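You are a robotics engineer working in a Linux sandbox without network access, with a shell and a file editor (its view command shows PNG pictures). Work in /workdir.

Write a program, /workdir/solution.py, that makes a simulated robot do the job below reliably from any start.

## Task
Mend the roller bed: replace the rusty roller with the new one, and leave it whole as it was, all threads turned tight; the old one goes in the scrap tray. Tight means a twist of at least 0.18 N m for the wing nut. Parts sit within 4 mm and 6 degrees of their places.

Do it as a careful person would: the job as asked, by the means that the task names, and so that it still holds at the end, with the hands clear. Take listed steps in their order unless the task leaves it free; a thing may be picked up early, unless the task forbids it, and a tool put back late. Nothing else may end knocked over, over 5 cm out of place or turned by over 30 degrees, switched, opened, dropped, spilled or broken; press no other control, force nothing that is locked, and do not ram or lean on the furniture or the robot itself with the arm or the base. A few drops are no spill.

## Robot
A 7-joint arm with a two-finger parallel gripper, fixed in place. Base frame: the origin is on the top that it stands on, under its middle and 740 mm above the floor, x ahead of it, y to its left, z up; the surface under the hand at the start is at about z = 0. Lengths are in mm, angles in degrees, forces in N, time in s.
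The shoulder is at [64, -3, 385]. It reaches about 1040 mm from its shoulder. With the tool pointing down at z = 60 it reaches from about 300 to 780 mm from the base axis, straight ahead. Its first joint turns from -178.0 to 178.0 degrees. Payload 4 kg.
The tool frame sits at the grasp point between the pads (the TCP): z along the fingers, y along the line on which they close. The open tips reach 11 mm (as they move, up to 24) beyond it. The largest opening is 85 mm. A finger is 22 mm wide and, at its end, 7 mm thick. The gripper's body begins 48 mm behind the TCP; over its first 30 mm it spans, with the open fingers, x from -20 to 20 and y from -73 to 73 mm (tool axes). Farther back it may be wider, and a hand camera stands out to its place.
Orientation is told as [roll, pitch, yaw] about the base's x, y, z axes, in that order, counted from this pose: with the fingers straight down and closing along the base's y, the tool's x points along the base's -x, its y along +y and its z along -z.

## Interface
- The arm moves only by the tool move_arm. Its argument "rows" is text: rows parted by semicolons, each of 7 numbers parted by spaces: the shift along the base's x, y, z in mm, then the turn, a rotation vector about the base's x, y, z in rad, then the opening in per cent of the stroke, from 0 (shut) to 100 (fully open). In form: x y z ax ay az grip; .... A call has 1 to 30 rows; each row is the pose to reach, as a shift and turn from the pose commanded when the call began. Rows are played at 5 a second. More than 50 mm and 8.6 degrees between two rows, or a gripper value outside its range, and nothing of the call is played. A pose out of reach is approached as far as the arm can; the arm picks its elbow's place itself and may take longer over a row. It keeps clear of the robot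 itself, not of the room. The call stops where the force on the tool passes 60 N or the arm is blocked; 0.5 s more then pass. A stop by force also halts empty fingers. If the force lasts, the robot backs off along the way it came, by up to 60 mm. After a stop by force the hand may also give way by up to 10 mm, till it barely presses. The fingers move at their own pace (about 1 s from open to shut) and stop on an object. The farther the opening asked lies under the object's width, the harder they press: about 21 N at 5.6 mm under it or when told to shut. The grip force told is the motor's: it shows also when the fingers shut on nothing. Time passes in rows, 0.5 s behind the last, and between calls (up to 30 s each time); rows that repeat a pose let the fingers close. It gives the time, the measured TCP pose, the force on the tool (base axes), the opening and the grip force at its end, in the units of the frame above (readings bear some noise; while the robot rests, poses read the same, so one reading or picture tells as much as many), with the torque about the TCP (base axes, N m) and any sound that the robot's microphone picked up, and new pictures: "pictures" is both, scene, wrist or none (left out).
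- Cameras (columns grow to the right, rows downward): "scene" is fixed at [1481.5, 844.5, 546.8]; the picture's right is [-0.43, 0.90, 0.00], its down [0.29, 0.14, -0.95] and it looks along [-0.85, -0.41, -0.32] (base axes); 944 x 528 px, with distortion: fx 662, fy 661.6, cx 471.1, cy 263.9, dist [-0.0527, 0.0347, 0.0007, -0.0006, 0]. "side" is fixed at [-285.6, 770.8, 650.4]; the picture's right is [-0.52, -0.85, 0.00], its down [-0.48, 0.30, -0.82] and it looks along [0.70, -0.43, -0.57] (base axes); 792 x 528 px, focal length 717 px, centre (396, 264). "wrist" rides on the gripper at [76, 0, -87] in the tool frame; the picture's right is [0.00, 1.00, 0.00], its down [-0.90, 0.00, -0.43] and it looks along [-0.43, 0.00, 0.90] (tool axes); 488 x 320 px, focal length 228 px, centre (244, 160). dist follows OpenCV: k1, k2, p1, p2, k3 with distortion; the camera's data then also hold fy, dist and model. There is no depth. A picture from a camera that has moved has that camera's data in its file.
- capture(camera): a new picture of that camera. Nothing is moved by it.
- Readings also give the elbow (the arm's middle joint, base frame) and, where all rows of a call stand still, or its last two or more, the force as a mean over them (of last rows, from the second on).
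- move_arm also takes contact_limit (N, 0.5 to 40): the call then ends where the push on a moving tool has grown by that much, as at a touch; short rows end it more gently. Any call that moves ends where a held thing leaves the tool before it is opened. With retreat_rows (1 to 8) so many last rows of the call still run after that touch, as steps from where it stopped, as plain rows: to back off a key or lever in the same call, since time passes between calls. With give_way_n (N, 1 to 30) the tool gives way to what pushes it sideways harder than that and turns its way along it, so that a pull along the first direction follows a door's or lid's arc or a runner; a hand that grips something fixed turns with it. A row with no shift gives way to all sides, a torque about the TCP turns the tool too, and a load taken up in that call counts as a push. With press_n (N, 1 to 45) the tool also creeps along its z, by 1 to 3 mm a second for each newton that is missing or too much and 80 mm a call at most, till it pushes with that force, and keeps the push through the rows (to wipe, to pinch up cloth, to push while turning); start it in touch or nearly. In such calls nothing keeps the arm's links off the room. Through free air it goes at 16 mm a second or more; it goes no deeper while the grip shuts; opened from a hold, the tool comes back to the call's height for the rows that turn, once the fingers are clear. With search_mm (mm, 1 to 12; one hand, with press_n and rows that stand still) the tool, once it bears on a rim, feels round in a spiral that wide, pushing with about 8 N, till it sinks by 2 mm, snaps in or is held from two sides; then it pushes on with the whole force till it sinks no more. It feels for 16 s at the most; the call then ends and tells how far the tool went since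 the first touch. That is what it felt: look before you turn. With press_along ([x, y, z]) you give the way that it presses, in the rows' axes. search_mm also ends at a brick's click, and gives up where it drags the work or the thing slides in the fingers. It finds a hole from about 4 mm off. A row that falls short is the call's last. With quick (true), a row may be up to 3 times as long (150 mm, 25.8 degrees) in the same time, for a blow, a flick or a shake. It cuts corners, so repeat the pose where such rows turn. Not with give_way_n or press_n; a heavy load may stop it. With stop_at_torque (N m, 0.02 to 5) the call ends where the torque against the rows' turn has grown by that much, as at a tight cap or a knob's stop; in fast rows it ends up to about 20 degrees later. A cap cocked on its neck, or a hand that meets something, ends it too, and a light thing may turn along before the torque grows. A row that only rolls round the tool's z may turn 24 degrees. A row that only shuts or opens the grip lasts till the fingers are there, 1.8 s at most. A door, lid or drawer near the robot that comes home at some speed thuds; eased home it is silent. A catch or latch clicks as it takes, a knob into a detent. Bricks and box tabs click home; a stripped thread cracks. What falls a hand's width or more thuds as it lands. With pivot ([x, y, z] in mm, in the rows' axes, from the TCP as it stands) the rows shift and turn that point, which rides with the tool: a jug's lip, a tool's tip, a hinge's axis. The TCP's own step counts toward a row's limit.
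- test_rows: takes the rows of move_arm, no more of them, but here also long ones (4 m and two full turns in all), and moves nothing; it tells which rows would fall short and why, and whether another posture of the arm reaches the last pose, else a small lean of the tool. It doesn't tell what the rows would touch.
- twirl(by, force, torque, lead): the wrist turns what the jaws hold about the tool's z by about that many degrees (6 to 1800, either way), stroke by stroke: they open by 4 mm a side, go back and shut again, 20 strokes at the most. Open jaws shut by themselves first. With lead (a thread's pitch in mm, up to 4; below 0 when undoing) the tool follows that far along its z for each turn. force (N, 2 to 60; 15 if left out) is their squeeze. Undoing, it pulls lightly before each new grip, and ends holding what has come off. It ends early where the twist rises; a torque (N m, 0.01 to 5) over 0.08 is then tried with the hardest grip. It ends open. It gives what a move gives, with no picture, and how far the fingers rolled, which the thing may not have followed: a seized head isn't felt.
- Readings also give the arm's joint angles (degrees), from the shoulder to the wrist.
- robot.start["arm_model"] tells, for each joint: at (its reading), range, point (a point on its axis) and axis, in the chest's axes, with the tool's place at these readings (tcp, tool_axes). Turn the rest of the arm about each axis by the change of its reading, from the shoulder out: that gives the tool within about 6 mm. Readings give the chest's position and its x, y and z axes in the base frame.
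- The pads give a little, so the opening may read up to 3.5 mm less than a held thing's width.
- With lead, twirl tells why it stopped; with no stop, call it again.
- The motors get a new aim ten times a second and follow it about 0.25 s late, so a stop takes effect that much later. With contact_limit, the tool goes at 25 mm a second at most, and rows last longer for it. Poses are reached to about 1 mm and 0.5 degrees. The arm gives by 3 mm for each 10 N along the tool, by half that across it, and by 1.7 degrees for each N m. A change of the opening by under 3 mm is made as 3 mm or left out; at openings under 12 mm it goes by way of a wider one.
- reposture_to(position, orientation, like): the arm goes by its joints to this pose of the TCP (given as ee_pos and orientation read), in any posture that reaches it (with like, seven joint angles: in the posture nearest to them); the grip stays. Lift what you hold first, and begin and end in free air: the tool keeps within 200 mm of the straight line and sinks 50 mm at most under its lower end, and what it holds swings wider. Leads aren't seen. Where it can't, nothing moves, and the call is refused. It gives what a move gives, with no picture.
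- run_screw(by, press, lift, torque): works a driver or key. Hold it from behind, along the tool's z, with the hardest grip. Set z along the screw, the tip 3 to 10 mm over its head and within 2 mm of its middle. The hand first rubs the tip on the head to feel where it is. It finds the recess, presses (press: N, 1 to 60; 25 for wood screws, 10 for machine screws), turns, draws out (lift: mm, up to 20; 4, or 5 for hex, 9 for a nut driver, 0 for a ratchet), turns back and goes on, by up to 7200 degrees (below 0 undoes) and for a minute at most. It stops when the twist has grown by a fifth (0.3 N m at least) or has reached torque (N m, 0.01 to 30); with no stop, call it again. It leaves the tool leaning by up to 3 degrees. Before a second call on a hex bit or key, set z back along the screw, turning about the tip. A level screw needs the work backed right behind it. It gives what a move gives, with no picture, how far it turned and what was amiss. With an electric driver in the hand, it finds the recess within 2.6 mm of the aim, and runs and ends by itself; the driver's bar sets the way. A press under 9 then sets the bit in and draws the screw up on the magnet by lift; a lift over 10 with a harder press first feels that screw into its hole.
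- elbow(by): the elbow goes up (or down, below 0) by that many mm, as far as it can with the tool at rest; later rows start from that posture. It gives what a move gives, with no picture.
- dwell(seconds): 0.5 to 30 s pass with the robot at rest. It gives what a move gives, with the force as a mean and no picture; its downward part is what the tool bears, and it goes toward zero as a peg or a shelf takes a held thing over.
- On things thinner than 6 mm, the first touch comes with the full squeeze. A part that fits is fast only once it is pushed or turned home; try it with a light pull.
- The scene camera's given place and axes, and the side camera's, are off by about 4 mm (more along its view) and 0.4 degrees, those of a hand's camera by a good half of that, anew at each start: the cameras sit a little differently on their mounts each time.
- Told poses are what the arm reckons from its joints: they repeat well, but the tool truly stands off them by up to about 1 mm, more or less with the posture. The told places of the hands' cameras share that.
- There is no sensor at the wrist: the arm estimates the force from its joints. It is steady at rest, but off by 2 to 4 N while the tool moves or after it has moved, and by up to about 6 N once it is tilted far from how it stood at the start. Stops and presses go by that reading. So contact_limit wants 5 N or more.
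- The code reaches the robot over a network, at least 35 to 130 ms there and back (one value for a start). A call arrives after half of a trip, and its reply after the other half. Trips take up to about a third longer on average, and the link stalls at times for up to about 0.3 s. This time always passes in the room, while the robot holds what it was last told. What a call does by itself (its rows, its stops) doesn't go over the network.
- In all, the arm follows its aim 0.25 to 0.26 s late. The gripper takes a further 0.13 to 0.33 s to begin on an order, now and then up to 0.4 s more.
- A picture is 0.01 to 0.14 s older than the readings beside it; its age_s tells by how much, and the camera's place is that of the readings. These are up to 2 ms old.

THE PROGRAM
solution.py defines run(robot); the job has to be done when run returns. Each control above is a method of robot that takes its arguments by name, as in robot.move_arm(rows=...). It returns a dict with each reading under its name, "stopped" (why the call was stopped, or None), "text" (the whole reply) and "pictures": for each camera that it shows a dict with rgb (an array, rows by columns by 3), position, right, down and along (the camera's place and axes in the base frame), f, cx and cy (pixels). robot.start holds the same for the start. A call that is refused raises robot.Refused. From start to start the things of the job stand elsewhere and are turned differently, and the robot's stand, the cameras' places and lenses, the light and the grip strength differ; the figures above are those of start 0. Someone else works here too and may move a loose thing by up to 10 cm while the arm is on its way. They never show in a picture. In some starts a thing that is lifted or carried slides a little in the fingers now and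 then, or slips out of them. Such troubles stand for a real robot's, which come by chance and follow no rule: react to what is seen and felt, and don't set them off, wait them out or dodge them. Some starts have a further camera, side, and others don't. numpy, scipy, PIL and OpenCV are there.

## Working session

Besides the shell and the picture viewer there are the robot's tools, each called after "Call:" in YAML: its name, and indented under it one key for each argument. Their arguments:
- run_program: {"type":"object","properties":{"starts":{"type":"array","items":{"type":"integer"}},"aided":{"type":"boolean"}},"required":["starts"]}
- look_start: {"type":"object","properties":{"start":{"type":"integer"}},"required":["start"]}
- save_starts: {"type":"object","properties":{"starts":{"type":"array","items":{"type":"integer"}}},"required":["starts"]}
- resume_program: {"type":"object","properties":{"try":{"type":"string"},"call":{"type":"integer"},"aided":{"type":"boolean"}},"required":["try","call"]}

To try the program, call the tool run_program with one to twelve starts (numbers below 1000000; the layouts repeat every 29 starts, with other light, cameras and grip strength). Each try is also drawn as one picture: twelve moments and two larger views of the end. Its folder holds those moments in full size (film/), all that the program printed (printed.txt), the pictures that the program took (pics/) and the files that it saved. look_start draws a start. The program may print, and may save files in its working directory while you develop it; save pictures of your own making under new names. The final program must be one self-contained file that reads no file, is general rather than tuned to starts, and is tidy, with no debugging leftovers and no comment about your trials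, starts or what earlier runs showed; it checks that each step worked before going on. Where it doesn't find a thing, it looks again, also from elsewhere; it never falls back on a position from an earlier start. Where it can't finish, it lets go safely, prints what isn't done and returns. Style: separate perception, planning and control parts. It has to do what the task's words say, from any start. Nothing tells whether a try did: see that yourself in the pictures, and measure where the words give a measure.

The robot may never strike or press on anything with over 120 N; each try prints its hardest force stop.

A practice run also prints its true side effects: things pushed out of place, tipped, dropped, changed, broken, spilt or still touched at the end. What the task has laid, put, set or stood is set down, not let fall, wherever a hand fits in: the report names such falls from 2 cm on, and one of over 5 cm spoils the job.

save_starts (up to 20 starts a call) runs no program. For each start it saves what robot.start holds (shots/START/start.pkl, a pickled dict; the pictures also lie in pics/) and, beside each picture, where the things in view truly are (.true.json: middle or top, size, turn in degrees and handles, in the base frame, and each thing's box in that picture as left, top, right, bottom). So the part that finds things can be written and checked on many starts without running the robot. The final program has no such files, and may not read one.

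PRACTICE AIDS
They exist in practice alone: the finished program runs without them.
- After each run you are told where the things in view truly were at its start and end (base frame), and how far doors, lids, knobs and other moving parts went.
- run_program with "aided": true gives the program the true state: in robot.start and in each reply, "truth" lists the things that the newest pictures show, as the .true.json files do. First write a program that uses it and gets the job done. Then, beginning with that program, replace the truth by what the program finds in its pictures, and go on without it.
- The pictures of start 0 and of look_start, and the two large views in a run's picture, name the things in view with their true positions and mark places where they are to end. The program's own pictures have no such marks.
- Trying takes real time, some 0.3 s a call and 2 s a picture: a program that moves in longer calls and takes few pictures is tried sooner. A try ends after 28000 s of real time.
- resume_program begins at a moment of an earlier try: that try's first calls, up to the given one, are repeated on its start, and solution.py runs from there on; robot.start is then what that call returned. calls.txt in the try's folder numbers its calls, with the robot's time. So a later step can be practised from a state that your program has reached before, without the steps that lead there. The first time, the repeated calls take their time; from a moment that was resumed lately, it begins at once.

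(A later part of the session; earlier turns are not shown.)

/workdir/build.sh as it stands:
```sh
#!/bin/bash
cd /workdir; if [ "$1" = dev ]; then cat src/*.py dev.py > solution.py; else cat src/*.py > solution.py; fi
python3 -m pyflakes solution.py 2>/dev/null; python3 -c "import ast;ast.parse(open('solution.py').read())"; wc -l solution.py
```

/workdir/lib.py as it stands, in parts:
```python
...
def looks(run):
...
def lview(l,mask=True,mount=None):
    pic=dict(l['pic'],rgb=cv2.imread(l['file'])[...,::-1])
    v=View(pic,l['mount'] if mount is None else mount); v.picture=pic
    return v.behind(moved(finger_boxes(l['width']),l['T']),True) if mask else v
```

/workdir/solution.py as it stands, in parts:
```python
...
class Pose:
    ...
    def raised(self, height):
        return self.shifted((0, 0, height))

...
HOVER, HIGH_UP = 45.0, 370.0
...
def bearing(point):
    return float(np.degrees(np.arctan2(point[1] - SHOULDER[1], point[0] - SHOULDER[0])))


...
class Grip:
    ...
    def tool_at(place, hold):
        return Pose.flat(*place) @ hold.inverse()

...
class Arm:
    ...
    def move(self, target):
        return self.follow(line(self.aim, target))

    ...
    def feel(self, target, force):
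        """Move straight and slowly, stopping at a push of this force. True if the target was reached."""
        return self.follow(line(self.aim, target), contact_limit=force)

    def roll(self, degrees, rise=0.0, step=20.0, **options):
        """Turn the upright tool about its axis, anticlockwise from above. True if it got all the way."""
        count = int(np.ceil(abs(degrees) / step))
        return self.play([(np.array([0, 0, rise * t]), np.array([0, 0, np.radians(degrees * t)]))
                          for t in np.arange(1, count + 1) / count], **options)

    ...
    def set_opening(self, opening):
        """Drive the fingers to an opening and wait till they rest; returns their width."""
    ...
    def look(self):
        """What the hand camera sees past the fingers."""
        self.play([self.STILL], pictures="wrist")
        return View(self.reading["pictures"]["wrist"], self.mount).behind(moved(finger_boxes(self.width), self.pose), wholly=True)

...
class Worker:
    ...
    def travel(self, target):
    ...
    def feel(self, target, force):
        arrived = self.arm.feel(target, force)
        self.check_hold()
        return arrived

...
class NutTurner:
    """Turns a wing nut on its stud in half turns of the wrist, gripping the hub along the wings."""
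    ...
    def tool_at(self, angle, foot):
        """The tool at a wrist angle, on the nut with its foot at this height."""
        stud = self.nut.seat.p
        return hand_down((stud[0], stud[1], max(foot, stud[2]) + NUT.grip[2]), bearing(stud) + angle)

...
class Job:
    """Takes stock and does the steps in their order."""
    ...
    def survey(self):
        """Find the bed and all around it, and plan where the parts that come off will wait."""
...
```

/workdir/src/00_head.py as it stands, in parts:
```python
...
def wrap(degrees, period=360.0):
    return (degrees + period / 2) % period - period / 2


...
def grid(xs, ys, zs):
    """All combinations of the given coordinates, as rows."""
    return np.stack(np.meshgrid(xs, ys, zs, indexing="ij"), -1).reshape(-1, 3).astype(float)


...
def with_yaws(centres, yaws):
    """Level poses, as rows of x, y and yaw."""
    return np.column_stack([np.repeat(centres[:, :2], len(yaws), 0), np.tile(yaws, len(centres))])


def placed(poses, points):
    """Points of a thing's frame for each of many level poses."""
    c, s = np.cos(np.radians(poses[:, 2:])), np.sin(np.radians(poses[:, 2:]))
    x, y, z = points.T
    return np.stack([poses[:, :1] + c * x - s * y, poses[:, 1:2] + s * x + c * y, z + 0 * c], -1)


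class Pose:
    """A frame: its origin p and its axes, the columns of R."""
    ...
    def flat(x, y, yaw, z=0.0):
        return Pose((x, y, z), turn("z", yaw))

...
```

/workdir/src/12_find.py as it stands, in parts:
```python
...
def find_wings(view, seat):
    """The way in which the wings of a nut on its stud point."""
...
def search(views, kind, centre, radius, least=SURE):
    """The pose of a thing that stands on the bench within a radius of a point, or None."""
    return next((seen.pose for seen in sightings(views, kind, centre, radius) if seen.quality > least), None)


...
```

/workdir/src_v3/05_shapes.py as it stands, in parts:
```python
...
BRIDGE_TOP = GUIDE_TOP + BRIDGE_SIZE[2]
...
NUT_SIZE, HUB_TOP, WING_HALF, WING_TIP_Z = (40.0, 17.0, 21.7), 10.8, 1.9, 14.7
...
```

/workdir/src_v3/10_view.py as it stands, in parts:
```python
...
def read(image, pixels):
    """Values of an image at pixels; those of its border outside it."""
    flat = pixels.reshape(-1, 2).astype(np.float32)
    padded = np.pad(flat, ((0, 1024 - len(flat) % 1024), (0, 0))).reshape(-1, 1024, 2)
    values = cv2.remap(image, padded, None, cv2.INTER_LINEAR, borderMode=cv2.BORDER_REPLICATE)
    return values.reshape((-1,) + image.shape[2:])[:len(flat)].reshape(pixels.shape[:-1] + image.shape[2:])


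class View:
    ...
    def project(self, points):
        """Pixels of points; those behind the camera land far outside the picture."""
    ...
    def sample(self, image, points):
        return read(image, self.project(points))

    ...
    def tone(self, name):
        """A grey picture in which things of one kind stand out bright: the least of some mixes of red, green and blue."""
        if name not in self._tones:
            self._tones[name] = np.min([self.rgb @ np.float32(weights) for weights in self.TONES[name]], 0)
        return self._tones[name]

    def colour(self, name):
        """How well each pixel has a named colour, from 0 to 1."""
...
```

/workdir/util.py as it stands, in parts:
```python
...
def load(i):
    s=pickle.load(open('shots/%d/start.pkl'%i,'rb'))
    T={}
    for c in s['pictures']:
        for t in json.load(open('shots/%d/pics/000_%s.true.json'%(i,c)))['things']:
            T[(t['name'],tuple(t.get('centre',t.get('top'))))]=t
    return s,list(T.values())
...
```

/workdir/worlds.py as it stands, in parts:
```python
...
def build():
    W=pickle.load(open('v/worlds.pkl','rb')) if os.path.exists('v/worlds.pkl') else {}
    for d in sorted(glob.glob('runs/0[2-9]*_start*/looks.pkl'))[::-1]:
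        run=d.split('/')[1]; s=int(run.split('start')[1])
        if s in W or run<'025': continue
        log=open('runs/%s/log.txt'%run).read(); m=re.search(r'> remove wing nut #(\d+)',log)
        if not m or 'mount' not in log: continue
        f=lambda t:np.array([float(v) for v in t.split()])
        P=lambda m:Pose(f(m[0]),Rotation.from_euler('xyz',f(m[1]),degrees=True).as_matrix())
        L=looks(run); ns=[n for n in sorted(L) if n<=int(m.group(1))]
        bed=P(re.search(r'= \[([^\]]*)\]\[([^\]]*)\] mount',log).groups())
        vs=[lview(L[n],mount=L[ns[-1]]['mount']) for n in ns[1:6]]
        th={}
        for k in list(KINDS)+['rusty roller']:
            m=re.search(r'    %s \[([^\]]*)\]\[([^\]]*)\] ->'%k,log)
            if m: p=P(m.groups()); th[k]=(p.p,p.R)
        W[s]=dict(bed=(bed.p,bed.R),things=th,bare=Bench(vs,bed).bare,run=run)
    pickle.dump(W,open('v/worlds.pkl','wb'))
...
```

```bash
cd /workdir && cat runs/045_start110/log.txt | cut -c1-220; sed -n 14,45p runs/045_start110/all.txt | cut -c1-250
```

```text
> survey  #0
  = [ 367.6 -266.5   -0.1][  0.    0.  134.9] mount [-0.1  0.9  0.1 -0.   0.2  0.1]
    wing nut [ 434.9 -199.5  111.9][  0.    0.  134.9] -> [359.6 165.5   0. ][  0.    0.  134.9]
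    wing nut [ 300.4 -333.6  111.9][  0.    0.  134.9] -> [ 303.6 -402.5    0. ][   0.     0.  -135.1]
    side guide [ 434.9 -199.5   53.9][  0.    0.  134.9] -> [ 503.6 -146.5    0. ][  0.    0.  134.9]
    side guide [ 300.4 -333.6   53.9][  0.    0.  134.9] -> [ 527.6 -402.5    0. ][ 0.   0.  44.9]
    bridge [ 367.6 -266.5   81.9][   0.     0.  -135.1] -> [ 687.6 -346.5    0. ][   0.     0.  -142.6]
    rusty roller [ 390.2 -289.2   46.9][   0.     0.  -135.1] -> None
    leaflet [ 532.6 -124.4    0. ][  0.    0.  -47.6] -> None
    scrap tray [ 714.4 -487.1   -0.1][ 0.   0.  20.5] -> None
    new roller [303.5 -82.4  18.4][ 0.   0.  51.4] -> None
    roller rest [215.3 -85.8   0.1][ 0.   0.  45.1] -> None
> remove wing nut #25
  > undo  #25
    > reach  #25
      grip #36 [ 0.5 -1.3 26.4] w38.0
      = None
    #37 t91 [ 435.8 -199.3  138.7] F [2.5, -3.0, 1.8] Tz -0.08 w 15.6 stopped in row 4: the held thing left the tool; the commanded pose is now the measured one 
    ! Trouble('the wing nut is seized')
  ! Trouble('the wing nut is seized')
> back_off  #37
#13 t27.9 [ 434.6 -198.7  370.3][-179.8    0.2   42. ] aim [ 369.4 -266.2  370.1][179.9   0.   54.3] F [1.2, -1.7, 2.0] T [0.11, 0.16, -0.01] w 85.2 [-46.  20. -25.  91.   9.  71.  62.] 
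#14 t29.9 [ 434.8 -199.1  172. ][-179.9    0.1   42.1] aim [ 434.7 -199.   370.1][-180.    0.   42.] F [0.1, 0.1, 1.8] T [-0.18, -0.09, -0.04] w 85.2 [-41.  36. -18. 108.  17.  38.  54.] 
#15 t31.1 [ 434.7 -199.1  172.3][180.   0.  42.] aim [ 434.8 -199.1  172. ][-180.    0.   42.] F [0.8, -0.2, 1.2] T [-0.15, -0.01, 0.0] w 85.2 [-34.  34.  -8. 109.   8.  37.  63.] 
#16 t31.9 [ 434.8 -199.2  172.3][180.   0.  42.] aim [ 434.8 -199.1  172. ][-180.    0.   42.] F [0.8, -0.2, 1.2] T [-0.14, -0.01, 0.0] w 85.2 [-34.  35.  -8. 109.   8.  37.  63.] 
#17 t37.3 [ 300.3 -334.   172.4][ 179.7    0.  -124.5] aim [ 434.8 -199.1  172. ][-180.    0.   42.] F [2.1, -1.0, 1.1] T [0.04, 0.37, 0.01] w 85.2 [-28.  37.  38. 112. -33.  42. -38.] 
#18 t38.8 [ 300.5 -333.6  172. ][ 179.7   -0.1 -124.3] aim [ 300.3 -333.4  172.1][ 180.     0.  -124.3] F [3.0, -1.1, 2.1] T [0.05, 0.48, -0.1] w 85.2 [-40.  34.  20. 112. -18.  38. -53.] 
#19 t39.6 [ 300.4 -333.4  171.9][ 179.6   -0.1 -124.3] aim [ 300.3 -333.4  172.1][ 180.     0.  -124.3] F [2.9, -1.2, 1.9] T [0.06, 0.46, -0.1] w 85.2 [-40.  34.  20. 112. -18.  38. -53.] 
#20 t40.5 [ 300.4 -333.4  171.8][ 179.6   -0.1 -124.3] aim [ 300.3 -333.4  172.1][ 180.     0.  -124.3] F [2.9, -1.1, 2.0] T [0.05, 0.47, -0.1] w 85.2 [-40.  34.  20. 112. -18.  38. -53.] 
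#21 t41.4 [ 300.4 -333.4  171.8][ 179.6   -0.1 -124.3] aim [ 300.3 -333.4  172.1][ 180.     0.  -124.3] F [2.9, -1.2, 2.0] T [0.06, 0.47, -0.1] w 85.2 [-40.  34.  20. 112. -18.  38. -53.] 
#22 t42.1 [ 300.4 -333.4  171.8][ 179.6   -0.1 -124.3] aim [ 300.3 -333.4  172.1][ 180.     0.  -124.3] F [2.9, -1.2, 2.1] T [0.06, 0.47, -0.1] w 85.2 [-40.  34.  20. 112. -18.  38. -53.] 
#23 t48.4 [ 300.4 -333.5  284.3][-180.    -0.2 -124.2] aim [ 300.3 -333.4  172.1][ 180.     0.  -124.3] F [1.5, 0.0, 1.6] T [-0.12, 0.23, -0.09] w 85.2 [-36.  22.  26. 104. -11.  56. -58.] 
#24 t51.8 [ 664.  -449.7  282.8][-173.6  -10.   -70.4] aim [ 300.3 -333.4  283.8][ 180.    -0.  -124.3] F [1.3, 0.7, 1.8] T [-0.15, 0.24, -0.01] w 85.2 [-34.  63.  11.  25. -10.  80. -31.] 
#25 t52.6 [ 663.5 -450.3  283.7][-173.4  -10.   -70.5] aim [ 663.9 -449.9  283.5][-173.4  -10.   -70.5] F [1.0, -0.4, 2.9] T [-0.01, 0.23, -0.01] w 85.2 [-35.  63.  11.  26. -10.  80. -30.] 
#26 t73.8 [ 663.5 -450.3  283.6][-173.4  -10.   -70.5] aim [ 663.9 -449.9  283.5][-173.4  -10.   -70.5] F [0.9, -0.4, 2.9] T [0.0, 0.21, -0.01] w 50.4 [-35.  63.  11.  26. -10.  80. -30.] 
#27 t76.8 [ 434.8 -199.5  283.8][179.9  -0.1 -28.2] aim [ 663.9 -449.9  283.5][-173.4  -10.   -70.5] F [1.7, -1.7, 1.1] T [0.04, 0.23, -0.09] w 50.4 [-27.  23.   1. 102.  -0.  55.   0.] 
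#28 t78.2 [ 435.  -199.8  181.9][179.9   0.2 -28.3] aim [ 434.9 -199.5  283.6][180.  -0. -28.] F [-0.1, -1.0, 1.8] T [0.06, -0.08, 0.03] w 50.4 [-28.  33.  -0. 108.   0.  39.  -0.] 
#29 t79.0 [ 435.1 -199.8  182.7][179.9   0.1 -28.3] aim [ 434.9 -199.5  182.7][180.    0.  -28.1] F [0.0, -1.4, 2.1] T [0.12, -0.06, 0.02] w 50.4 [-28.  33.  -0. 108.   0.  39.  -0.] 
#30 t81.2 [ 435.3 -199.8  183.2][180.   -0.3  21. ] aim [ 434.9 -199.5  182.7][180.    0.  -28.1] F [1.4, -1.0, 3.5] T [-0.08, 0.14, -0.02] w 50.4 [-38.  34. -14. 108.  12.  39.  38.] 
#31 t82.1 [ 435.2 -199.4  183.2][179.9  -0.2  20.9] aim [ 435.  -199.5  182.9][180.  -0.  21.] F [2.3, -2.1, 2.8] T [0.09, 0.25, 0.02] w 50.4 [-38.  34. -14. 108.  12.  39.  38.] 
#32 t83.0 [ 435.2 -199.4  183.1][179.9  -0.2  20.9] aim [ 435.  -199.5  182.9][180.  -0.  21.] F [2.2, -2.2, 2.8] T [0.1, 0.25, 0.01] w 50.4 [-38.  34. -14. 108.  12.  39.  38.] 
#33 t83.9 [ 435.2 -199.4  183.1][179.9  -0.2  20.9] aim [ 435.  -199.5  182.9][180.  -0.  21.] F [2.2, -2.2, 2.8] T [0.1, 0.24, 0.01] w 50.4 [-38.  34. -14. 108.  12.  39.  38.] 
#34 t84.7 [ 435.2 -199.4  183.1][179.9  -0.2  21. ] aim [ 435.  -199.5  182.9][180.  -0.  21.] F [2.3, -2.2, 2.8] T [0.1, 0.25, 0.02] w 50.4 [-38.  34. -14. 108.  12.  39.  38.] 
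#35 t87.2 [ 434.4 -199.3  137.7][179.9  -0.2  20.9] aim [ 435.  -199.5  182.9][180.  -0.  21.] F [1.4, -2.3, 2.1] T [0.24, 0.23, 0.16] w 50.4 [-36.  39. -12. 110.  14.  32.  36.] 
#36 t89.1 [ 435.4 -200.8  138.3][179.8  -0.   20.7] aim [ 434.9 -199.5  137.9][180.   0.  21.] F [3.3, -2.8, 2.4] T [0.03, 0.34, 0.06] w 38.0 [-36.  39. -12. 110.  14.  32.  36.] 
#37 t90.8 [ 435.8 -199.3  138.7][179.7   0.2  47.3] aim [ 434.9 -199.5  137.9][180.   0.  21.] F [2.5, -3.0, 1.8] T [0.23, 0.02, -0.08] w 15.6 [-41.  40. -18. 110.  22.  33.  55.] stopped in row 4: the held thing left the tool; the commande
#38 t92.0 [ 435.8 -199.3  138.6][179.7   0.1  47.3] aim [ 435.8 -199.3  138.7][179.7   0.2  47.3] F [2.9, -2.1, 1.7] T [0.16, 0.28, -0.04] w 28.0 [-41.  40. -18. 110.  22.  33.  55.] 
#39 t94.3 [ 436.1 -198.9  183.7][179.6   0.1  47.3] aim [ 435.8 -199.3  138.7][179.7   0.2  47.3] F [1.5, -1.1, -0.1] T [-0.01, 0.21, -0.04] w 28.0 [-43.  35. -21. 108.  19.  40.  57.] 
#40 t95.7 [ 436.1 -198.8  260.7][179.6   0.1  47.3] aim [ 435.7 -199.   183.7][179.7   0.2  47.3] F [-0.2, 0.1, 0.8] T [-0.2, -0.03, -0.06] w 28.0 [-46.  28. -25. 103.  14.  52.  62.] 
```

```bash
cd /workdir && grep -n -B12 -A25 "locate rusty" runs/045_start107/log.txt | cut -c1-200 | head -70; echo ======; grep -n -B12 -A55 "locate scrap" runs/045_start113/log.txt | cut -c1-200 | head -100
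```

```text
108-    still_there #258 True q0.00 [326.8 425.6  47.6][  0.    0.  135.1] ERR [-0.2 -0.4  0.6] yaw 0.1 tilt 0
109-    inspect #260 True q0.97 [-4.1  0.2 13.1][0.2 0.4 0. ] ERR [ 0.2 -0.3  2.2] yaw 0.1 tilt 0
110-    > lift  #260
111-      inspect #262 True q1.00 [-3.9  0.  14.1][ 0.2 -0.  -0.1] ERR [ 0.3 -0.1  1.2] yaw 0.0 tilt 0
112-  > lay_in_tray rusty roller #262
113-    inspect #267 True q0.97 [-3.9  0.4 14.7][ 0.2  0.2 -0.1] ERR [ 0.8 -0.6  0.9] yaw -0.7 tilt 24
114-    inspect #269 True q0.96 [-3.9  0.8 14.6][ 0.2 -0.1  0.1] ERR [ 0.7 -0.3  0.8] yaw -0.3 tilt 24
115-    > let_go  #269
116-  > see_again rusty roller #271
117-    ! Lost('the rusty roller is not where it should be')
118-  ! Lost('the rusty roller is not where it should be')
119-> back_off  #272
120:> locate rusty roller #273
121-  =  [482.8 718.7  23.4][  0.    0.1 154.1] ERR [ 0.8 -0.3  0.4] yaw 0.1 tilt 47
122-> scrap rusty roller #282
123-> fit new roller #282
124-  > take new roller #282
125-    still_there #287 True q0.92 [197.4 253.2  22.3][  3.   -2.4 143.1] ERR [0.4 0.2 0.3] yaw -0.9 tilt 14
126-    still_there #290 True q0.76 [197.2 253.5  22.4][  3.   -2.4 143.1] ERR [0.2 0.5 0.4] yaw -0.9 tilt 14
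127-    inspect #292 True q0.88 [-27.5   0.5  10.3][ 0. -0.  0.] ERR [0.5 0.7 0.4] yaw -0.2 tilt 13
128-    > lift  #292
129-      inspect #294 True q0.96 [-27.4   0.4  10. ][ 0.   0.1 -0. ] ERR [0.2 0.7 0.4] yaw -0.1 tilt 13
130-  > insert  #294
131-    inspect #298 True q0.96 [-27.7   0.1   9.7][ 0.   0.1 -0.1] ERR [0.5 0.4 0.4] yaw -0.1 tilt 9
132-    inspect #301 True q1.00 [-27.8   0.2   9.4][ 0.   0.2 -0. ] ERR [0.1 0.2 1. ] yaw -0.0 tilt 9
133-    > let_go  #301
134-    = None
135-  > see_again new roller #303
136-    = q1.00 [ 0.9 -0.9  0.2][-0.  -0.6 -0. ] ERR [-0.2  0.8  0.8] yaw 0.0 tilt 15
137-> fit side guide #304
138-  > take side guide #304
139-    still_there #309 True q1.00 [216.6 588.4   0.3][ 0.   0.  52.8] ERR [ 0.6 -0.6  0.3] yaw -0.2 tilt 0
140-    still_there #312 True q1.00 [216.5 588.7   0.3][ 0.   0.  52.8] ERR [ 0.5 -0.3  0.3] yaw -0.2 tilt 0
141-    inspect #314 True q1.00 [ 0.4  0.1 30.5][-0.1 -0.  -0.2] ERR [ 0.6 -0.4  0.1] yaw -0.2 tilt 0
142-    > lift  #314
143-      inspect #316 True q1.00 [ 0.2  0.2 30.2][-0.1  0.  -0.1] ERR [-0.2 -0.4 -0. ] yaw -0.1 tilt 0
144-  > insert  #316
145-    inspect #319 True q0.93 [ 0.1  0.2 30.4][-0.1 -0.2 -0.2] ERR [ 0.1 -0.4  0.2] yaw 0.0 tilt 0
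======
95-  > park  #237
96-    inspect #240 True q0.97 [ 0.6  0.1 28.9][ 0.2 -0.   0. ] ERR [0.4 1.3 0.8] yaw -0.5 tilt 0
97-    inspect #243 True q1.00 [ 0.7  0.6 28.3][0.2 0.2 0.1] ERR [0.4 1.3 0.7] yaw -0.4 tilt 0
98-    > let_go  #243
99-> scrap rusty roller #245
100-  > take rusty roller #245
101-    still_there #248 True q0.00 [433.3 320.2  46.9][  0.    0.  135.1] ERR [ 0.3  0.2 -0.1] yaw 0.1 tilt 0
102-    still_there #250 True q0.00 [433.3 320.2  46.9][  0.    0.  135.1] ERR [ 0.3  0.2 -0.1] yaw 0.1 tilt 0
103-    inspect #252 True q0.93 [-3.9  0.5 13.6][-0.1 -0.4  0.2] ERR [0.6 0.3 0.9] yaw 0.2 tilt 0
104-    > lift  #252
105-      inspect #254 True q0.91 [-3.5  0.8 14.5][-0.1 -1.1 -0. ] ERR [0.6 0.7 0. ] yaw 0.1 tilt 0
106-  > lay_in_tray rusty roller #254
107:    > locate scrap tray #258
108-      =  [652.3 588.5  -0.8][  0.    0.  107.4] ERR [ 0.3  0.5 -0.8] yaw -0.6 tilt 0
109-    inspect #270 True q0.96 [-3.6  0.2 16.3][-0.1 -0.9 -0.1] ERR [ 1.4  0.6 -1.1] yaw 0.1 tilt 33
110-    inspect #272 True q0.90 [-3.7  0.7 14.1][-0.1  0.4 -0.1] ERR [ 0.5 -0.1  0.8] yaw -1.2 tilt 33
111-    > let_go  #272
112-  > see_again rusty roller #274
113-    ! Lost('the rusty roller is not where it should be')
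114-  ! Lost('the rusty roller is not where it should be')
115-> back_off  #275
116-> locate rusty roller #276
117-  =  [677.1 596.4  21.5][  0.   -0.3 107.1] ERR [ 1.1  0.4 -1.5] yaw 0.1 tilt 8
118-> scrap rusty roller #285
119-> fit new roller #285
120-  > take new roller #285
121-    still_there #289 False q0.13 [276.1 418.2  17.7][-0.  -0.4 68.3] ERR [ -3.9 -29.8  -1.3] yaw -1.7 tilt 24
122-    ! Lost('the new roller is not where it should be')
123-  ! Lost('the new roller is not where it should be')
124-> back_off  #289
125-> locate new roller #290
126-  =  [280.1 448.4  18.6][-0.  -0.5 69.5] ERR [ 0.1  0.4 -0.4] yaw -0.5 tilt 24
127-> fit new roller #299
128-  > take new roller #299
129-    still_there #303 True q0.86 [280.5 448.7  19. ][-0.  -0.8 69.8] ERR [ 0.5  0.7 -0. ] yaw -0.2 tilt 24
130-    still_there #306 True q0.81 [280.3 448.2  18.8][-0.  -0.4 69.8] ERR [ 0.3  0.2 -0.2] yaw -0.2 tilt 24
131-    inspect #308 True q0.84 [-4.   0.1 10.5][0.1 0.9 0. ] ERR [ 0.5  0.5 -0.4] yaw -0.2 tilt 24
132-    > lift  #308
133-      inspect #310 True q0.85 [-4.1  0.1 10.2][0.1 1.2 0. ] ERR [0.8 0.6 0. ] yaw -0.2 tilt 24
134-  > insert  #310
135-    inspect #314 True q0.97 [-4.1  0.7  9.8][ 0.1  1.1 -0.1] ERR [0.6 0.6 0.5] yaw -0.3 tilt 24
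136-    inspect #317 True q1.00 [-4.4  0.7  9.4][0.1 1.4 0. ] ERR [0.9 0.  0.8] yaw 0.1 tilt 23
137-    > let_go  #317
138-    = None
139-  > see_again new roller #319
140-    = q0.92 [-0.9  0.2 -0.1][ 0.  -1.5 -0. ] ERR [ 0.7  0.4 -0.2] yaw 0.0 tilt 15
141-> fit side guide #320
142-  > take side guide #320
143-    still_there #325 True q0.88 [378.8 610.8   0.5][  0.   0. 135.] ERR [-0.2  1.8  0.5] yaw -0.0 tilt 0
144-    still_there #328 True q1.00 [379.1 610.3   0.3][  0.   0. 135.] ERR [0.1 1.3 0.3] yaw 0.0 tilt 0
145-    inspect #330 True q1.00 [-0.2  0.7 29.8][-0.   0.6 -0.1] ERR [-0.4  0.8  0.3] yaw -0.0 tilt 0
146-    > lift  #330
147-      inspect #332 True q1.00 [-0.4  0.8 30.2][ 0.   0.7 -0.1] ERR [ 0.2  0.6 -0.1] yaw 0.0 tilt 0
148-  > insert  #332
149-    inspect #335 True q0.94 [-0.7 -0.2 30.4][ 0.   0.1 -0. ] ERR [ 0.4  1.  -0.6] yaw 0.4 tilt 0
150-    #337 t613 [344.8 365.2  84.2] F [-1.9, 0.5, 1.8] Tz -0.02 w 24.0 stopped in row 3: the force on the tool changed by as much as was asked; the commanded pose now lies on the ro 
151-    inspect #338 True q0.88 [-0.2 -0.4 30.1][ 0.   0.2 -0. ] ERR [0.4 0.3 0.1] yaw 0.4 tilt 0
152-    > let_go  #338
153-    = None
154-  > see_again side guide #340
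155-    = q0.92 [ 2.5 -0.1  2. ][ 0.1 -1.1  0.3] ERR [1.1 1.2 1.9] yaw 0.4 tilt 0
156-> fit side guide #341
157-  > take side guide #341
158-    still_there #345 True q0.88 [547.3 514.3   0.5][  0.    0.  112.6] ERR [0.3 1.3 0.5] yaw -0.4 tilt 0
159-    still_there #348 True q1.00 [547.4 514.1   0.5][  0.    0.  112.6] ERR [0.4 1.1 0.5] yaw -0.4 tilt 0
160-    inspect #350 True q1.00 [-0.1  0.5 29.6][-0.2  0.1 -0.1] ERR [-0.3  1.4  0.6] yaw -0.4 tilt 0
161-    > lift  #350
162-      inspect #352 True q1.00 [-0.6  0.5 29.8][-0.2  0.2 -0.1] ERR [0.5 1.3 0.5] yaw -0.4 tilt 0
```

```bash
cd /workdir && cat lib.py; ls runs/045_start110/pics; cat logs.py
```

```text
import glob,pickle,numpy as np,cv2,time,util,mont
exec(''.join(open(f).read() for f in sorted(glob.glob('/workdir/src/*.py'))),globals())
def surveys():
    for f in sorted(glob.glob('/workdir/runs/01[34]_start*/survey.pkl')):
        yield int(f.split('start')[1].split('/')[0]),pickle.load(open(f,'rb'))
def tr(T,name): return [t for t in T if t['name']==name]
def draw(view,pose,outline,k=2,col=(0,0,255),im=None):
    if im is None: im=cv2.resize(np.asarray(view.picture['rgb'])[...,::-1].copy(),None,fx=k,fy=k,interpolation=cv2.INTER_CUBIC)
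    for e in outline(pose.local(view.camera.p)):
        for u in view.project(pose(e.points)):
            cv2.circle(im,tuple(np.round(((u+.5)*k-.5)*16).astype(int).tolist()),12,col,-1,cv2.LINE_AA,4)
    return im
def sview(d,mount=np.zeros(6)):
    T=tool_pose(d['reading'])
    return View(d['pic'],mount).behind(moved(finger_boxes(d['reading']['gripper_width']),T),True)
import os
def fitted():
    if os.path.exists('/workdir/v/fitted.pkl'): F=pickle.load(open('/workdir/v/fitted.pkl','rb'))
    else: F={}
    for i,S in surveys():
        if i not in F:
            vs=[sview(d) for d in S['data']]
            r1,q1=fit_edges(vs[:1],bed_outline,spot_bed(vs[:1])[0],(10,10,0,0,0,5))
            p,q=fit_edges(vs,bed_outline,r1,(5,5,1,.2,.2,2),mount_slack=(2.5,2.5,2.5,.3,.3,.3))
            F[i]=(p.p,p.R,vs[0].mount); pickle.dump(F,open('/workdir/v/fitted.pkl','wb'))
        T=util.load(i)[1]+[t for d in S['data'] for t in d['truth']]; p=Pose(*F[i][:2])
        if p.local(tr(T,'rusty roller')[0]['centre'])[0]<0: p=p@Pose.flat(0,0,180)
        yield i,S,[sview(d,F[i][2]) for d in S['data']],p,T
def looks(run):
    d=sorted(glob.glob('/workdir/runs/%s*'%run))[0]
    L=pickle.load(open(d+'/looks.pkl','rb'))
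    F=sorted(glob.glob(d+'/pics/*_wrist.png'),key=lambda f:int(os.path.basename(f).split('_')[0]))
    F=[f for f in F if not os.path.basename(f).startswith('000')]
    F=F[len(F)-len(L):] if len(F)>len(L) else F
    for l,f in zip(L,F):
        l['file']=f; l['T']=Pose(*l['tool'])
    return {l['n']:l for l in L}
def lview(l,mask=True,mount=None):
    pic=dict(l['pic'],rgb=cv2.imread(l['file'])[...,::-1])
    v=View(pic,l['mount'] if mount is None else mount); v.picture=pic
    return v.behind(moved(finger_boxes(l['width']),l['T']),True) if mask else v
000_scene.json
000_scene.png
000_side.json
000_side.png
000_wrist.json
000_wrist.png
007_wrist.json
007_wrist.png
010_wrist.json
010_wrist.png
012_wrist.json
012_wrist.png
015_wrist.json
015_wrist.png
020_wrist.json
020_wrist.png
027_wrist.json
027_wrist.png
031_wrist.json
031_wrist.png
036_wrist.json
036_wrist.png
import re,numpy as np,glob
def calls(run):
    R=[]
    for l in open(glob.glob('/workdir/runs/%s*'%run)[0]+'/all.txt'):
        a=[np.array(x.replace(',',' ').split(),float) for x in re.findall(r'\[([^\]]*)\]',l)]
        if len(a)<7: continue
        R.append(dict(n=int(l.split()[0][1:]),t=float(l.split()[1][1:]),p=a[0],o=a[1],aim=a[2],F=a[4],T=a[5],j=a[6],w=float(re.search(r' w (\S+)',l)[1]),stop=l.split(']')[-1].strip()))
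    return R
```

```bash
cd /workdir && cat > t41.py <<'E'
from lib import *
L=looks('045_start110'); print({n:l['file'][-14:] for n,l in L.items()})
l=L[29]; v=lview(l)
seat=Pose.flat(434.9,-199.5,0,111.9)
print(find_wings(v,seat))
im=cv2.imread(l['file']); c=v.project(seat((0,0,15))).astype(int); print(c)
big=cv2.resize(im,None,fx=2,fy=2,interpolation=cv2.INTER_CUBIC)
crop=cv2.resize(im[c[1]-50:c[1]+50,c[0]-70:c[0]+70],None,fx=6.4,fy=6.4,interpolation=cv2.INTER_CUBIC)
cv2.imwrite('v/a.png',np.hstack([big,crop]))
yaws = np.arange(0.0, 180.0, 3.0)
poses = with_yaws(seat.p[None], yaws)
wings, beside = (placed(poses, grid([-17, -15, -13, 13, 15, 17], across, [seat.p[2] + NUT_SIZE[2] - 1])) for across in ([-0.7, 0.7], [-5, 5]))
image = -v.tone("yellow")
contrast = np.abs(v.sample(image, wings).reshape(len(yaws), 6, 2).mean(2)- v.sample(image, beside).reshape(len(yaws), 6, 2).mean(2)).mean(1)
print(np.c_[yaws,contrast].round(3).T)
E
python3 t41.py
```

```text
{6: '/007_wrist.png', 8: '/010_wrist.png', 10: '/012_wrist.png', 12: '/015_wrist.png', 16: '/020_wrist.png', 22: '/027_wrist.png', 25: '/031_wrist.png', 29: '/036_wrist.png'}
21.0
[243 167]
[[0.00e+00 3.00e+00 6.00e+00 9.00e+00 1.20e+01 1.50e+01 1.80e+01 2.10e+01
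  2.40e+01 2.70e+01 3.00e+01 3.30e+01 3.60e+01 3.90e+01 4.20e+01 4.50e+01
  4.80e+01 5.10e+01 5.40e+01 5.70e+01 6.00e+01 6.30e+01 6.60e+01 6.90e+01
  7.20e+01 7.50e+01 7.80e+01 8.10e+01 8.40e+01 8.70e+01 9.00e+01 9.30e+01
  9.60e+01 9.90e+01 1.02e+02 1.05e+02 1.08e+02 1.11e+02 1.14e+02 1.17e+02
  1.20e+02 1.23e+02 1.26e+02 1.29e+02 1.32e+02 1.35e+02 1.38e+02 1.41e+02
  1.44e+02 1.47e+02 1.50e+02 1.53e+02 1.56e+02 1.59e+02 1.62e+02 1.65e+02
  1.68e+02 1.71e+02 1.74e+02 1.77e+02]
 [3.50e-02 4.00e-02 5.20e-02 6.80e-02 8.90e-02 1.13e-01 1.47e-01 1.58e-01
  1.38e-01 8.90e-02 4.40e-02 7.60e-02 1.12e-01 1.27e-01 1.28e-01 1.13e-01
  7.90e-02 4.40e-02 2.60e-02 2.00e-02 1.70e-02 9.00e-03 2.00e-03 8.00e-03
  1.30e-02 1.40e-02 1.40e-02 1.20e-02 8.00e-03 7.00e-03 6.00e-03 5.00e-03
  6.00e-03 1.20e-02 2.40e-02 4.10e-02 5.80e-02 6.50e-02 6.30e-02 4.40e-02
  3.60e-02 8.20e-02 1.26e-01 1.43e-01 1.54e-01 1.48e-01 1.17e-01 6.20e-02
  3.00e-02 3.90e-02 4.30e-02 4.00e-02 3.10e-02 2.60e-02 2.00e-02 1.40e-02
  1.30e-02 1.30e-02 1.80e-02 2.80e-02]]
```

View /workdir/v/a.png

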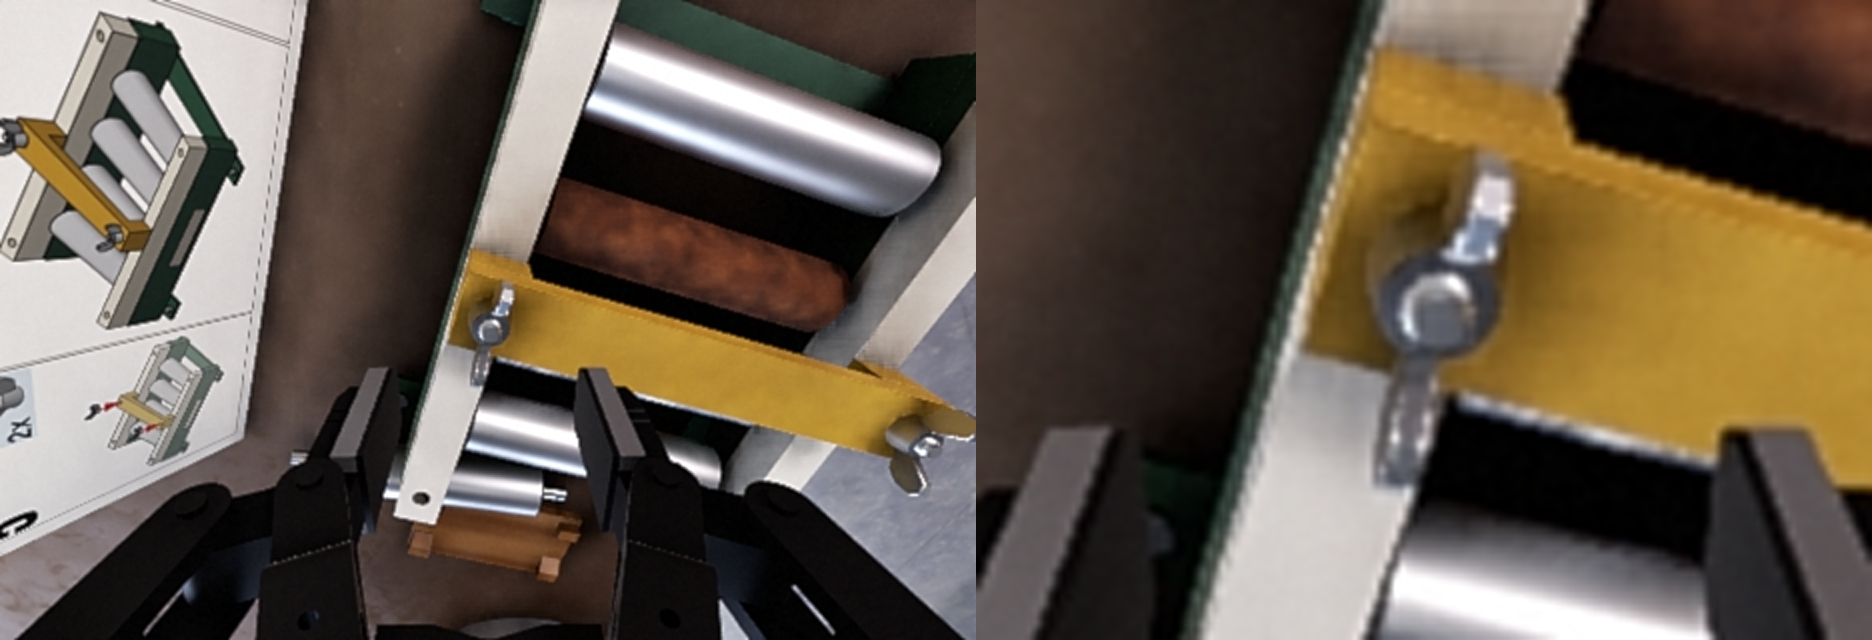

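```bash
cd /workdir && cat > t42.py <<'E'
from lib import *
import re
D=[]
for d in sorted(glob.glob('/workdir/runs/*/looks.pkl')):
    run=d.split('/')[-2]
    try:
        log=open(d.replace('looks.pkl','log.txt')).read()
        m=re.search(r'= \[([^\]]*)\]\[([^\]]*)\] mount',log)
        if not m: continue
        p=np.array(m[1].split(),float); yaw=float(m[2].split()[2]); bed=Pose.flat(p[0],p[1],yaw,p[2])
        L=pickle.load(open(d,'rb')); dd=os.path.dirname(d)
        F=sorted(glob.glob(dd+'/pics/*_wrist.png'),key=lambda f:int(os.path.basename(f).split('_')[0]))
        F=[f for f in F if not os.path.basename(f).startswith('000')]
        if len(F)!=len(L): continue
    except Exception as e: print(run,e); continue
    for l,f in zip(L,F):
        l['file']=f; l['T']=Pose(*l['tool'])
        if l['held'] or not l['truth'] or abs(l['width']-50)>2 or not 178<l['T'].p[2]<195: continue
        for y in (-95,95):
            s=bed((0,y,BRIDGE_TOP))
            if np.linalg.norm((s-l['T'].p)[:2])<3:
                T=[t for t in l['truth'] if t['name']=='wing nut' and np.linalg.norm((t['centre']-s)[:2])<6]
                if T: D.append(dict(run=run,l=l,bed=(bed.p,bed.R),seat=s+(0,0,max(0,l['T'].p[2]-183)*(l['T'].p[2]>185)),yaw=T[0]['yaw'],z=T[0]['centre'][2]))
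for x in D: x['l'].pop('T')
print(len(D)); pickle.dump(D,open('v/wings.pkl','wb'))
print(sorted(set(round(wrap(x['yaw']-Pose(*x['bed']).yaw,180)) for x in D)))
E
python3 t42.py
```

```text
208
[-81, -67, -66, 0, 69, 81, 84]
```

```bash
cd /workdir && ./build.sh dev >/dev/null && cat >> solution.py <<'E'

def run(robot):
    job = _S['job'] = Job(robot)
    job.survey()
    arm, w = job.arm, job.worker
    for nut in job.nuts:
        t = NutTurner(w, nut)
        yaw = job.world.bed.yaw
        for k in range(7):
            arm.set_opening(50)
            w.travel(t.tool_at(0, BRIDGE_TOP).raised(HOVER))
            arm.look()
            tr = [x for x in arm.reading['truth'] if x['name'] == 'wing nut']
            yaw = min(tr, key=lambda x: np.linalg.norm(nut.seat.p - x['centre']))['yaw']
            tool = t.tool_at(wrap(yaw - bearing(nut.seat.p) + 10, 180) - 10, BRIDGE_TOP)
            w.travel(tool.raised(HOVER)); arm.feel(tool, 12); arm.set_opening(0)
            arm.roll(55 if k == 0 else 24, step=10)
            arm.set_opening(50); arm.move(arm.aim.raised(HOVER))
    _pickle.dump(_S['looks'], open('looks.pkl', 'wb'))
E
```

```text
(no output)
```

Call:
run_program:
  starts: [110,114,115,116,117]
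  aided: true

```text
start 110: the program ran to its end; ended at 283 s after 173 calls; force stops 0; side effects: none; picture: runs/046_start110/film.png
truly, at the start (base frame, mm): roller middle [300.0, -201.0, 47.0], turned -45.0 degrees; roller middle [345.0, -246.0, 47.0], turned -45.0 degrees; new roller middle [304.0, -85.0, 19.0], turned 141.0 degrees; roller middle [436.0, -337.0, 47.0], turned -45.0 degrees; side guide middle [301.0, -336.0, 68.0], turned -45.0 degrees; side guide middle [435.0, -202.0, 68.0], turned -45.0 degrees; gauge bridge middle [368.0, -269.0, 97.0], turned -45.0 degrees; wing nut middle [301.0, -336.0, 123.0], turned -45.0 degrees; wing nut middle [435.0, -202.0, 123.0], turned -45.0 degrees; rusty roller middle [390.0, -291.0, 47.0], turned -45.0 degrees; bed scrap top [715.0, -489.0, 4.0], turned -70.0 degrees; leaflet middle [603.0, -63.0, 133.0], turned -47.0 degrees
truly, at the end (base frame, mm): roller middle [300.0, -201.0, 47.0], turned -45.0 degrees; roller middle [345.0, -246.0, 47.0], turned -45.0 degrees; new roller middle [304.0, -85.0, 19.0], turned 141.0 degrees; roller middle [436.0, -337.0, 47.0], turned -45.0 degrees; side guide middle [301.0, -336.0, 68.0], turned -45.0 degrees; side guide middle [435.0, -202.0, 68.0], turned -45.0 degrees; gauge bridge middle [368.0, -269.0, 97.0], turned -45.0 degrees; wing nut middle [301.0, -336.0, 124.0], turned 153.0 degrees; wing nut middle [435.0, -202.0, 124.0], turned 153.0 degrees; rusty roller middle [390.0, -291.0, 47.0], turned -45.0 degrees; bed scrap top [715.0, -489.0, 4.0], turned -70.0 degrees; leaflet middle [603.0, -63.0, 133.0], turned -47.0 degrees

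start 114: the program ran to its end; ended at 259 s after 145 calls; force stops 0; side effects: none; picture: runs/046_start114/film.png
truly, at the start (base frame, mm): roller middle [307.0, 335.0, 47.0], turned 45.0 degrees; roller middle [352.0, 380.0, 47.0], turned 45.0 degrees; new roller middle [257.0, 274.0, 19.0], turned -133.0 degrees; roller middle [443.0, 471.0, 47.0], turned 45.0 degrees; side guide middle [442.0, 336.0, 68.0], turned 45.0 degrees; side guide middle [308.0, 470.0, 68.0], turned 45.0 degrees; gauge bridge middle [375.0, 403.0, 97.0], turned 45.0 degrees; wing nut middle [442.0, 336.0, 123.0], turned 45.0 degrees; wing nut middle [308.0, 470.0, 123.0], turned 45.0 degrees; rusty roller middle [397.0, 426.0, 47.0], turned 45.0 degrees; bed scrap top [542.0, 659.0, 4.0], turned 14.0 degrees
truly, at the end (base frame, mm): roller middle [307.0, 335.0, 47.0], turned 45.0 degrees; roller middle [352.0, 380.0, 47.0], turned 45.0 degrees; new roller middle [257.0, 274.0, 19.0], turned -133.0 degrees; roller middle [443.0, 471.0, 47.0], turned 45.0 degrees; side guide middle [442.0, 336.0, 68.0], turned 45.0 degrees; side guide middle [308.0, 470.0, 68.0], turned 45.0 degrees; gauge bridge middle [375.0, 403.0, 97.0], turned 45.0 degrees; wing nut middle [442.0, 336.0, 124.0], turned -115.0 degrees; wing nut middle [308.0, 470.0, 124.0], turned -116.0 degrees; rusty roller middle [397.0, 426.0, 47.0], turned 45.0 degrees; bed scrap top [542.0, 659.0, 4.0], turned 14.0 degrees; leaflet middle [103.0, 565.0, 133.0], turned 54.0 degrees; scrap tray middle [542.0, 659.0, 20.0], turned 14.0 degrees

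start 115: the program ran to its end; ended at 277 s after 146 calls; force stops 0; side effects: none; picture: runs/046_start115/film.png
truly, at the start (base frame, mm): roller middle [546.0, 380.0, 47.0], turned 180.0 degrees; roller middle [482.0, 380.0, 47.0], turned 180.0 degrees; new roller middle [683.0, 360.0, 27.0], turned 180.0 degrees; roller middle [354.0, 380.0, 47.0], turned 180.0 degrees; side guide middle [450.0, 475.0, 68.0], turned -180.0 degrees; side guide middle [450.0, 285.0, 68.0], turned -180.0 degrees; gauge bridge middle [450.0, 380.0, 97.0], turned -180.0 degrees; wing nut middle [450.0, 475.0, 123.0], turned -180.0 degrees; wing nut middle [450.0, 285.0, 123.0], turned -180.0 degrees; rusty roller middle [418.0, 380.0, 47.0], turned 180.0 degrees; bed scrap top [167.0, 325.0, 4.0], turned 170.0 degrees; leaflet middle [551.0, 94.0, 133.0], turned 173.0 degrees
truly, at the end (base frame, mm): roller middle [546.0, 380.0, 47.0], turned 180.0 degrees; roller middle [482.0, 380.0, 47.0], turned 180.0 degrees; new roller middle [683.0, 360.0, 27.0], turned 180.0 degrees; roller middle [354.0, 380.0, 47.0], turned 180.0 degrees; side guide middle [450.0, 475.0, 68.0], turned -180.0 degrees; side guide middle [450.0, 285.0, 68.0], turned 180.0 degrees; gauge bridge middle [450.0, 380.0, 97.0], turned -180.0 degrees; wing nut middle [450.0, 475.0, 124.0], turned 19.0 degrees; wing nut middle [450.0, 285.0, 124.0], turned 19.0 degrees; rusty roller middle [418.0, 380.0, 47.0], turned 180.0 degrees; bed scrap top [167.0, 325.0, 4.0], turned 170.0 degrees; scrap tray middle [167.0, 325.0, 20.0], turned 170.0 degrees; leaflet middle [551.0, 94.0, 133.0], turned 173.0 degrees

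start 116: the program ran to its end; ended at 270 s after 147 calls; force stops 0; side effects: none; picture: runs/046_start116/film.png
truly, at the start (base frame, mm): roller middle [546.0, 380.0, 47.0], turned 180.0 degrees; roller middle [482.0, 380.0, 47.0], turned 180.0 degrees; new roller middle [683.0, 360.0, 27.0], turned 180.0 degrees; roller middle [354.0, 380.0, 47.0], turned 180.0 degrees; side guide middle [450.0, 475.0, 68.0], turned -180.0 degrees; side guide middle [450.0, 285.0, 68.0], turned -180.0 degrees; gauge bridge middle [450.0, 380.0, 97.0], turned -180.0 degrees; wing nut middle [450.0, 475.0, 123.0], turned -180.0 degrees; wing nut middle [450.0, 285.0, 123.0], turned -180.0 degrees; rusty roller middle [418.0, 380.0, 47.0], turned 180.0 degrees; bed scrap top [128.0, 301.0, 4.0], turned -178.0 degrees; leaflet middle [530.0, 53.0, 133.0], turned -178.0 degrees
truly, at the end (base frame, mm): roller middle [546.0, 380.0, 47.0], turned 180.0 degrees; roller middle [482.0, 380.0, 47.0], turned 180.0 degrees; new roller middle [683.0, 360.0, 27.0], turned 180.0 degrees; roller middle [354.0, 380.0, 47.0], turned 180.0 degrees; side guide middle [450.0, 475.0, 68.0], turned -180.0 degrees; side guide middle [450.0, 285.0, 68.0], turned 180.0 degrees; gauge bridge middle [450.0, 380.0, 97.0], turned -180.0 degrees; wing nut middle [450.0, 475.0, 124.0], turned 19.0 degrees; wing nut middle [450.0, 285.0, 124.0], turned 19.0 degrees; rusty roller middle [418.0, 380.0, 47.0], turned 180.0 degrees; bed scrap top [128.0, 301.0, 4.0], turned -178.0 degrees; scrap tray middle [128.0, 301.0, 20.0], turned -178.0 degrees; leaflet middle [530.0, 53.0, 133.0], turned -178.0 degrees

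start 117: the program ran to its end; ended at 262 s after 146 calls; force stops 0; side effects: none; picture: runs/046_start117/film.png
truly, at the start (base frame, mm): roller middle [271.0, 371.0, 47.0], turned 45.0 degrees; roller middle [317.0, 416.0, 47.0], turned 45.0 degrees; new roller middle [161.0, 288.0, 27.0], turned 45.0 degrees; roller middle [407.0, 506.0, 47.0], turned 45.0 degrees; side guide middle [407.0, 371.0, 68.0], turned 45.0 degrees; side guide middle [272.0, 506.0, 68.0], turned 45.0 degrees; gauge bridge middle [339.0, 438.0, 97.0], turned 45.0 degrees; wing nut middle [407.0, 371.0, 123.0], turned 45.0 degrees; wing nut middle [272.0, 506.0, 123.0], turned 45.0 degrees; rusty roller middle [362.0, 461.0, 47.0], turned 45.0 degrees; bed scrap top [469.0, 721.0, 4.0], turned 20.0 degrees; leaflet middle [27.0, 558.0, 133.0], turned 41.0 degrees
truly, at the end (base frame, mm): roller middle [271.0, 371.0, 47.0], turned 45.0 degrees; roller middle [317.0, 416.0, 47.0], turned 45.0 degrees; new roller middle [161.0, 288.0, 27.0], turned 45.0 degrees; roller middle [407.0, 506.0, 47.0], turned 45.0 degrees; side guide middle [407.0, 371.0, 68.0], turned 45.0 degrees; side guide middle [272.0, 506.0, 68.0], turned 45.0 degrees; gauge bridge middle [339.0, 438.0, 97.0], turned 45.0 degrees; wing nut middle [407.0, 371.0, 124.0], turned -116.0 degrees; wing nut middle [272.0, 506.0, 124.0], turned -116.0 degrees; rusty roller middle [362.0, 461.0, 47.0], turned 45.0 degrees; bed scrap top [469.0, 721.0, 4.0], turned 20.0 degrees; leaflet middle [27.0, 558.0, 133.0], turned 41.0 degrees; scrap tray middle [469.0, 721.0, 20.0], turned 20.0 degrees
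```

```bash
cd /workdir && python3 t42.py && cat > t43.py <<'E'
from lib import *
D=pickle.load(open('v/wings.pkl','rb'))
def fw2(view, seat, tone='yellow', side=4.5):
    yaws = np.arange(0.0, 180.0, 3.0)
    x = np.array([-17, -15.5, -14, -12, -10, 10, 12, 14, 15.5, 17])
    rim = np.column_stack([x, 0 * x, seat.p[2] + np.interp(np.abs(x), (6.5, 13.8), (11, NUT_SIZE[2]))])
    img = view.colour('yellow') if tone=='c' else view.tone(tone)
    left, on, right = (view.sample(img, placed(with_yaws(seat.p[None], yaws), rim + (0, across, 0))) for across in (-side, 0, side))
    s = np.maximum(0, np.minimum(left, right) - on).mean(1)
    return yaws, s
def fw3(view, seat, side=4.5):
    yaws = np.arange(0.0, 180.0, 3.0)
    x = np.array([-17, -15.5, -14, -12, -10, 10, 12, 14, 15.5, 17])
    rim = np.column_stack([x, 0 * x, seat.p[2] + np.interp(np.abs(x), (6.5, 13.8), (11, NUT_SIZE[2]))])
    img = view.tone('steel')
    left, on, right = (view.sample(img, placed(with_yaws(seat.p[None], yaws), rim + (0, across, 0))) for across in (-side, 0, side))
    s = np.maximum(0, on-np.maximum(left, right)).mean(1)
    return yaws, s
R={}
for x in D:
    l=x['l']; l['T']=Pose(*l['tool']); v=lview(l); seat=Pose(x['seat'])
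    R.setdefault('old',[]).append((wrap(find_wings(v,seat)-x['yaw'],180),0))
    for name,f in dict(y=lambda:fw2(v,seat),y6=lambda:fw2(v,seat,side=6),c=lambda:fw2(v,seat,'c'),s=lambda:fw3(v,seat)).items():
        yaws,s=f(); e=wrap(yaws-x['yaw'],180)
        R.setdefault(name,[]).append((e[np.argmax(s)], s[np.abs(e)>20].max()/(1e-6+s[np.abs(e)<=20].max())))
for k,r in R.items():
    r=np.array(r); print(k,'err sorted',np.sort(np.abs(r[:,0]))[::-1][:12].round(),'ratio',np.sort(r[:,1])[::-1][:10].round(2), 'med',np.median(np.abs(r[:,0])))
E
python3 t43.py
```

```text
278
[-81, -78, -77, -67, -66, -54, -53, -30, -29, -6, -5, 0, 54, 55, 69, 78, 79, 81, 84]
old err sorted [71. 69. 66. 66. 66. 22. 21. 20. 19. 17. 17. 15.] ratio [0. 0. 0. 0. 0. 0. 0. 0. 0. 0.] med 0.0
y err sorted [8. 8. 7. 6. 6. 5. 4. 4. 4. 3. 3. 3.] ratio [0.91 0.9  0.79 0.78 0.77 0.73 0.66 0.55 0.55 0.55] med 0.0
y6 err sorted [76. 76. 72. 72. 50. 11. 11.  7.  5.  4.  4.  4.] ratio [1.33 1.33 1.3  1.29 1.14 0.94 0.94 0.89 0.83 0.8 ] med 0.5
c err sorted [87. 85. 84. 84. 80. 80. 79. 79. 74. 68. 65. 65.] ratio [2.5006020e+05 2.0877459e+05 2.0529136e+05 2.0056972e+05 1.9803722e+05
 3.3320000e+01 2.0730000e+01 7.1600000e+00 5.2700000e+00 4.4200000e+00] med 3.0
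s err sorted [58. 34. 30. 29. 15. 15. 10.  8.  8.  8.  6.  6.] ratio [1.73 1.46 1.08 1.04 0.88 0.81 0.8  0.79 0.76 0.74] med 3.0
```

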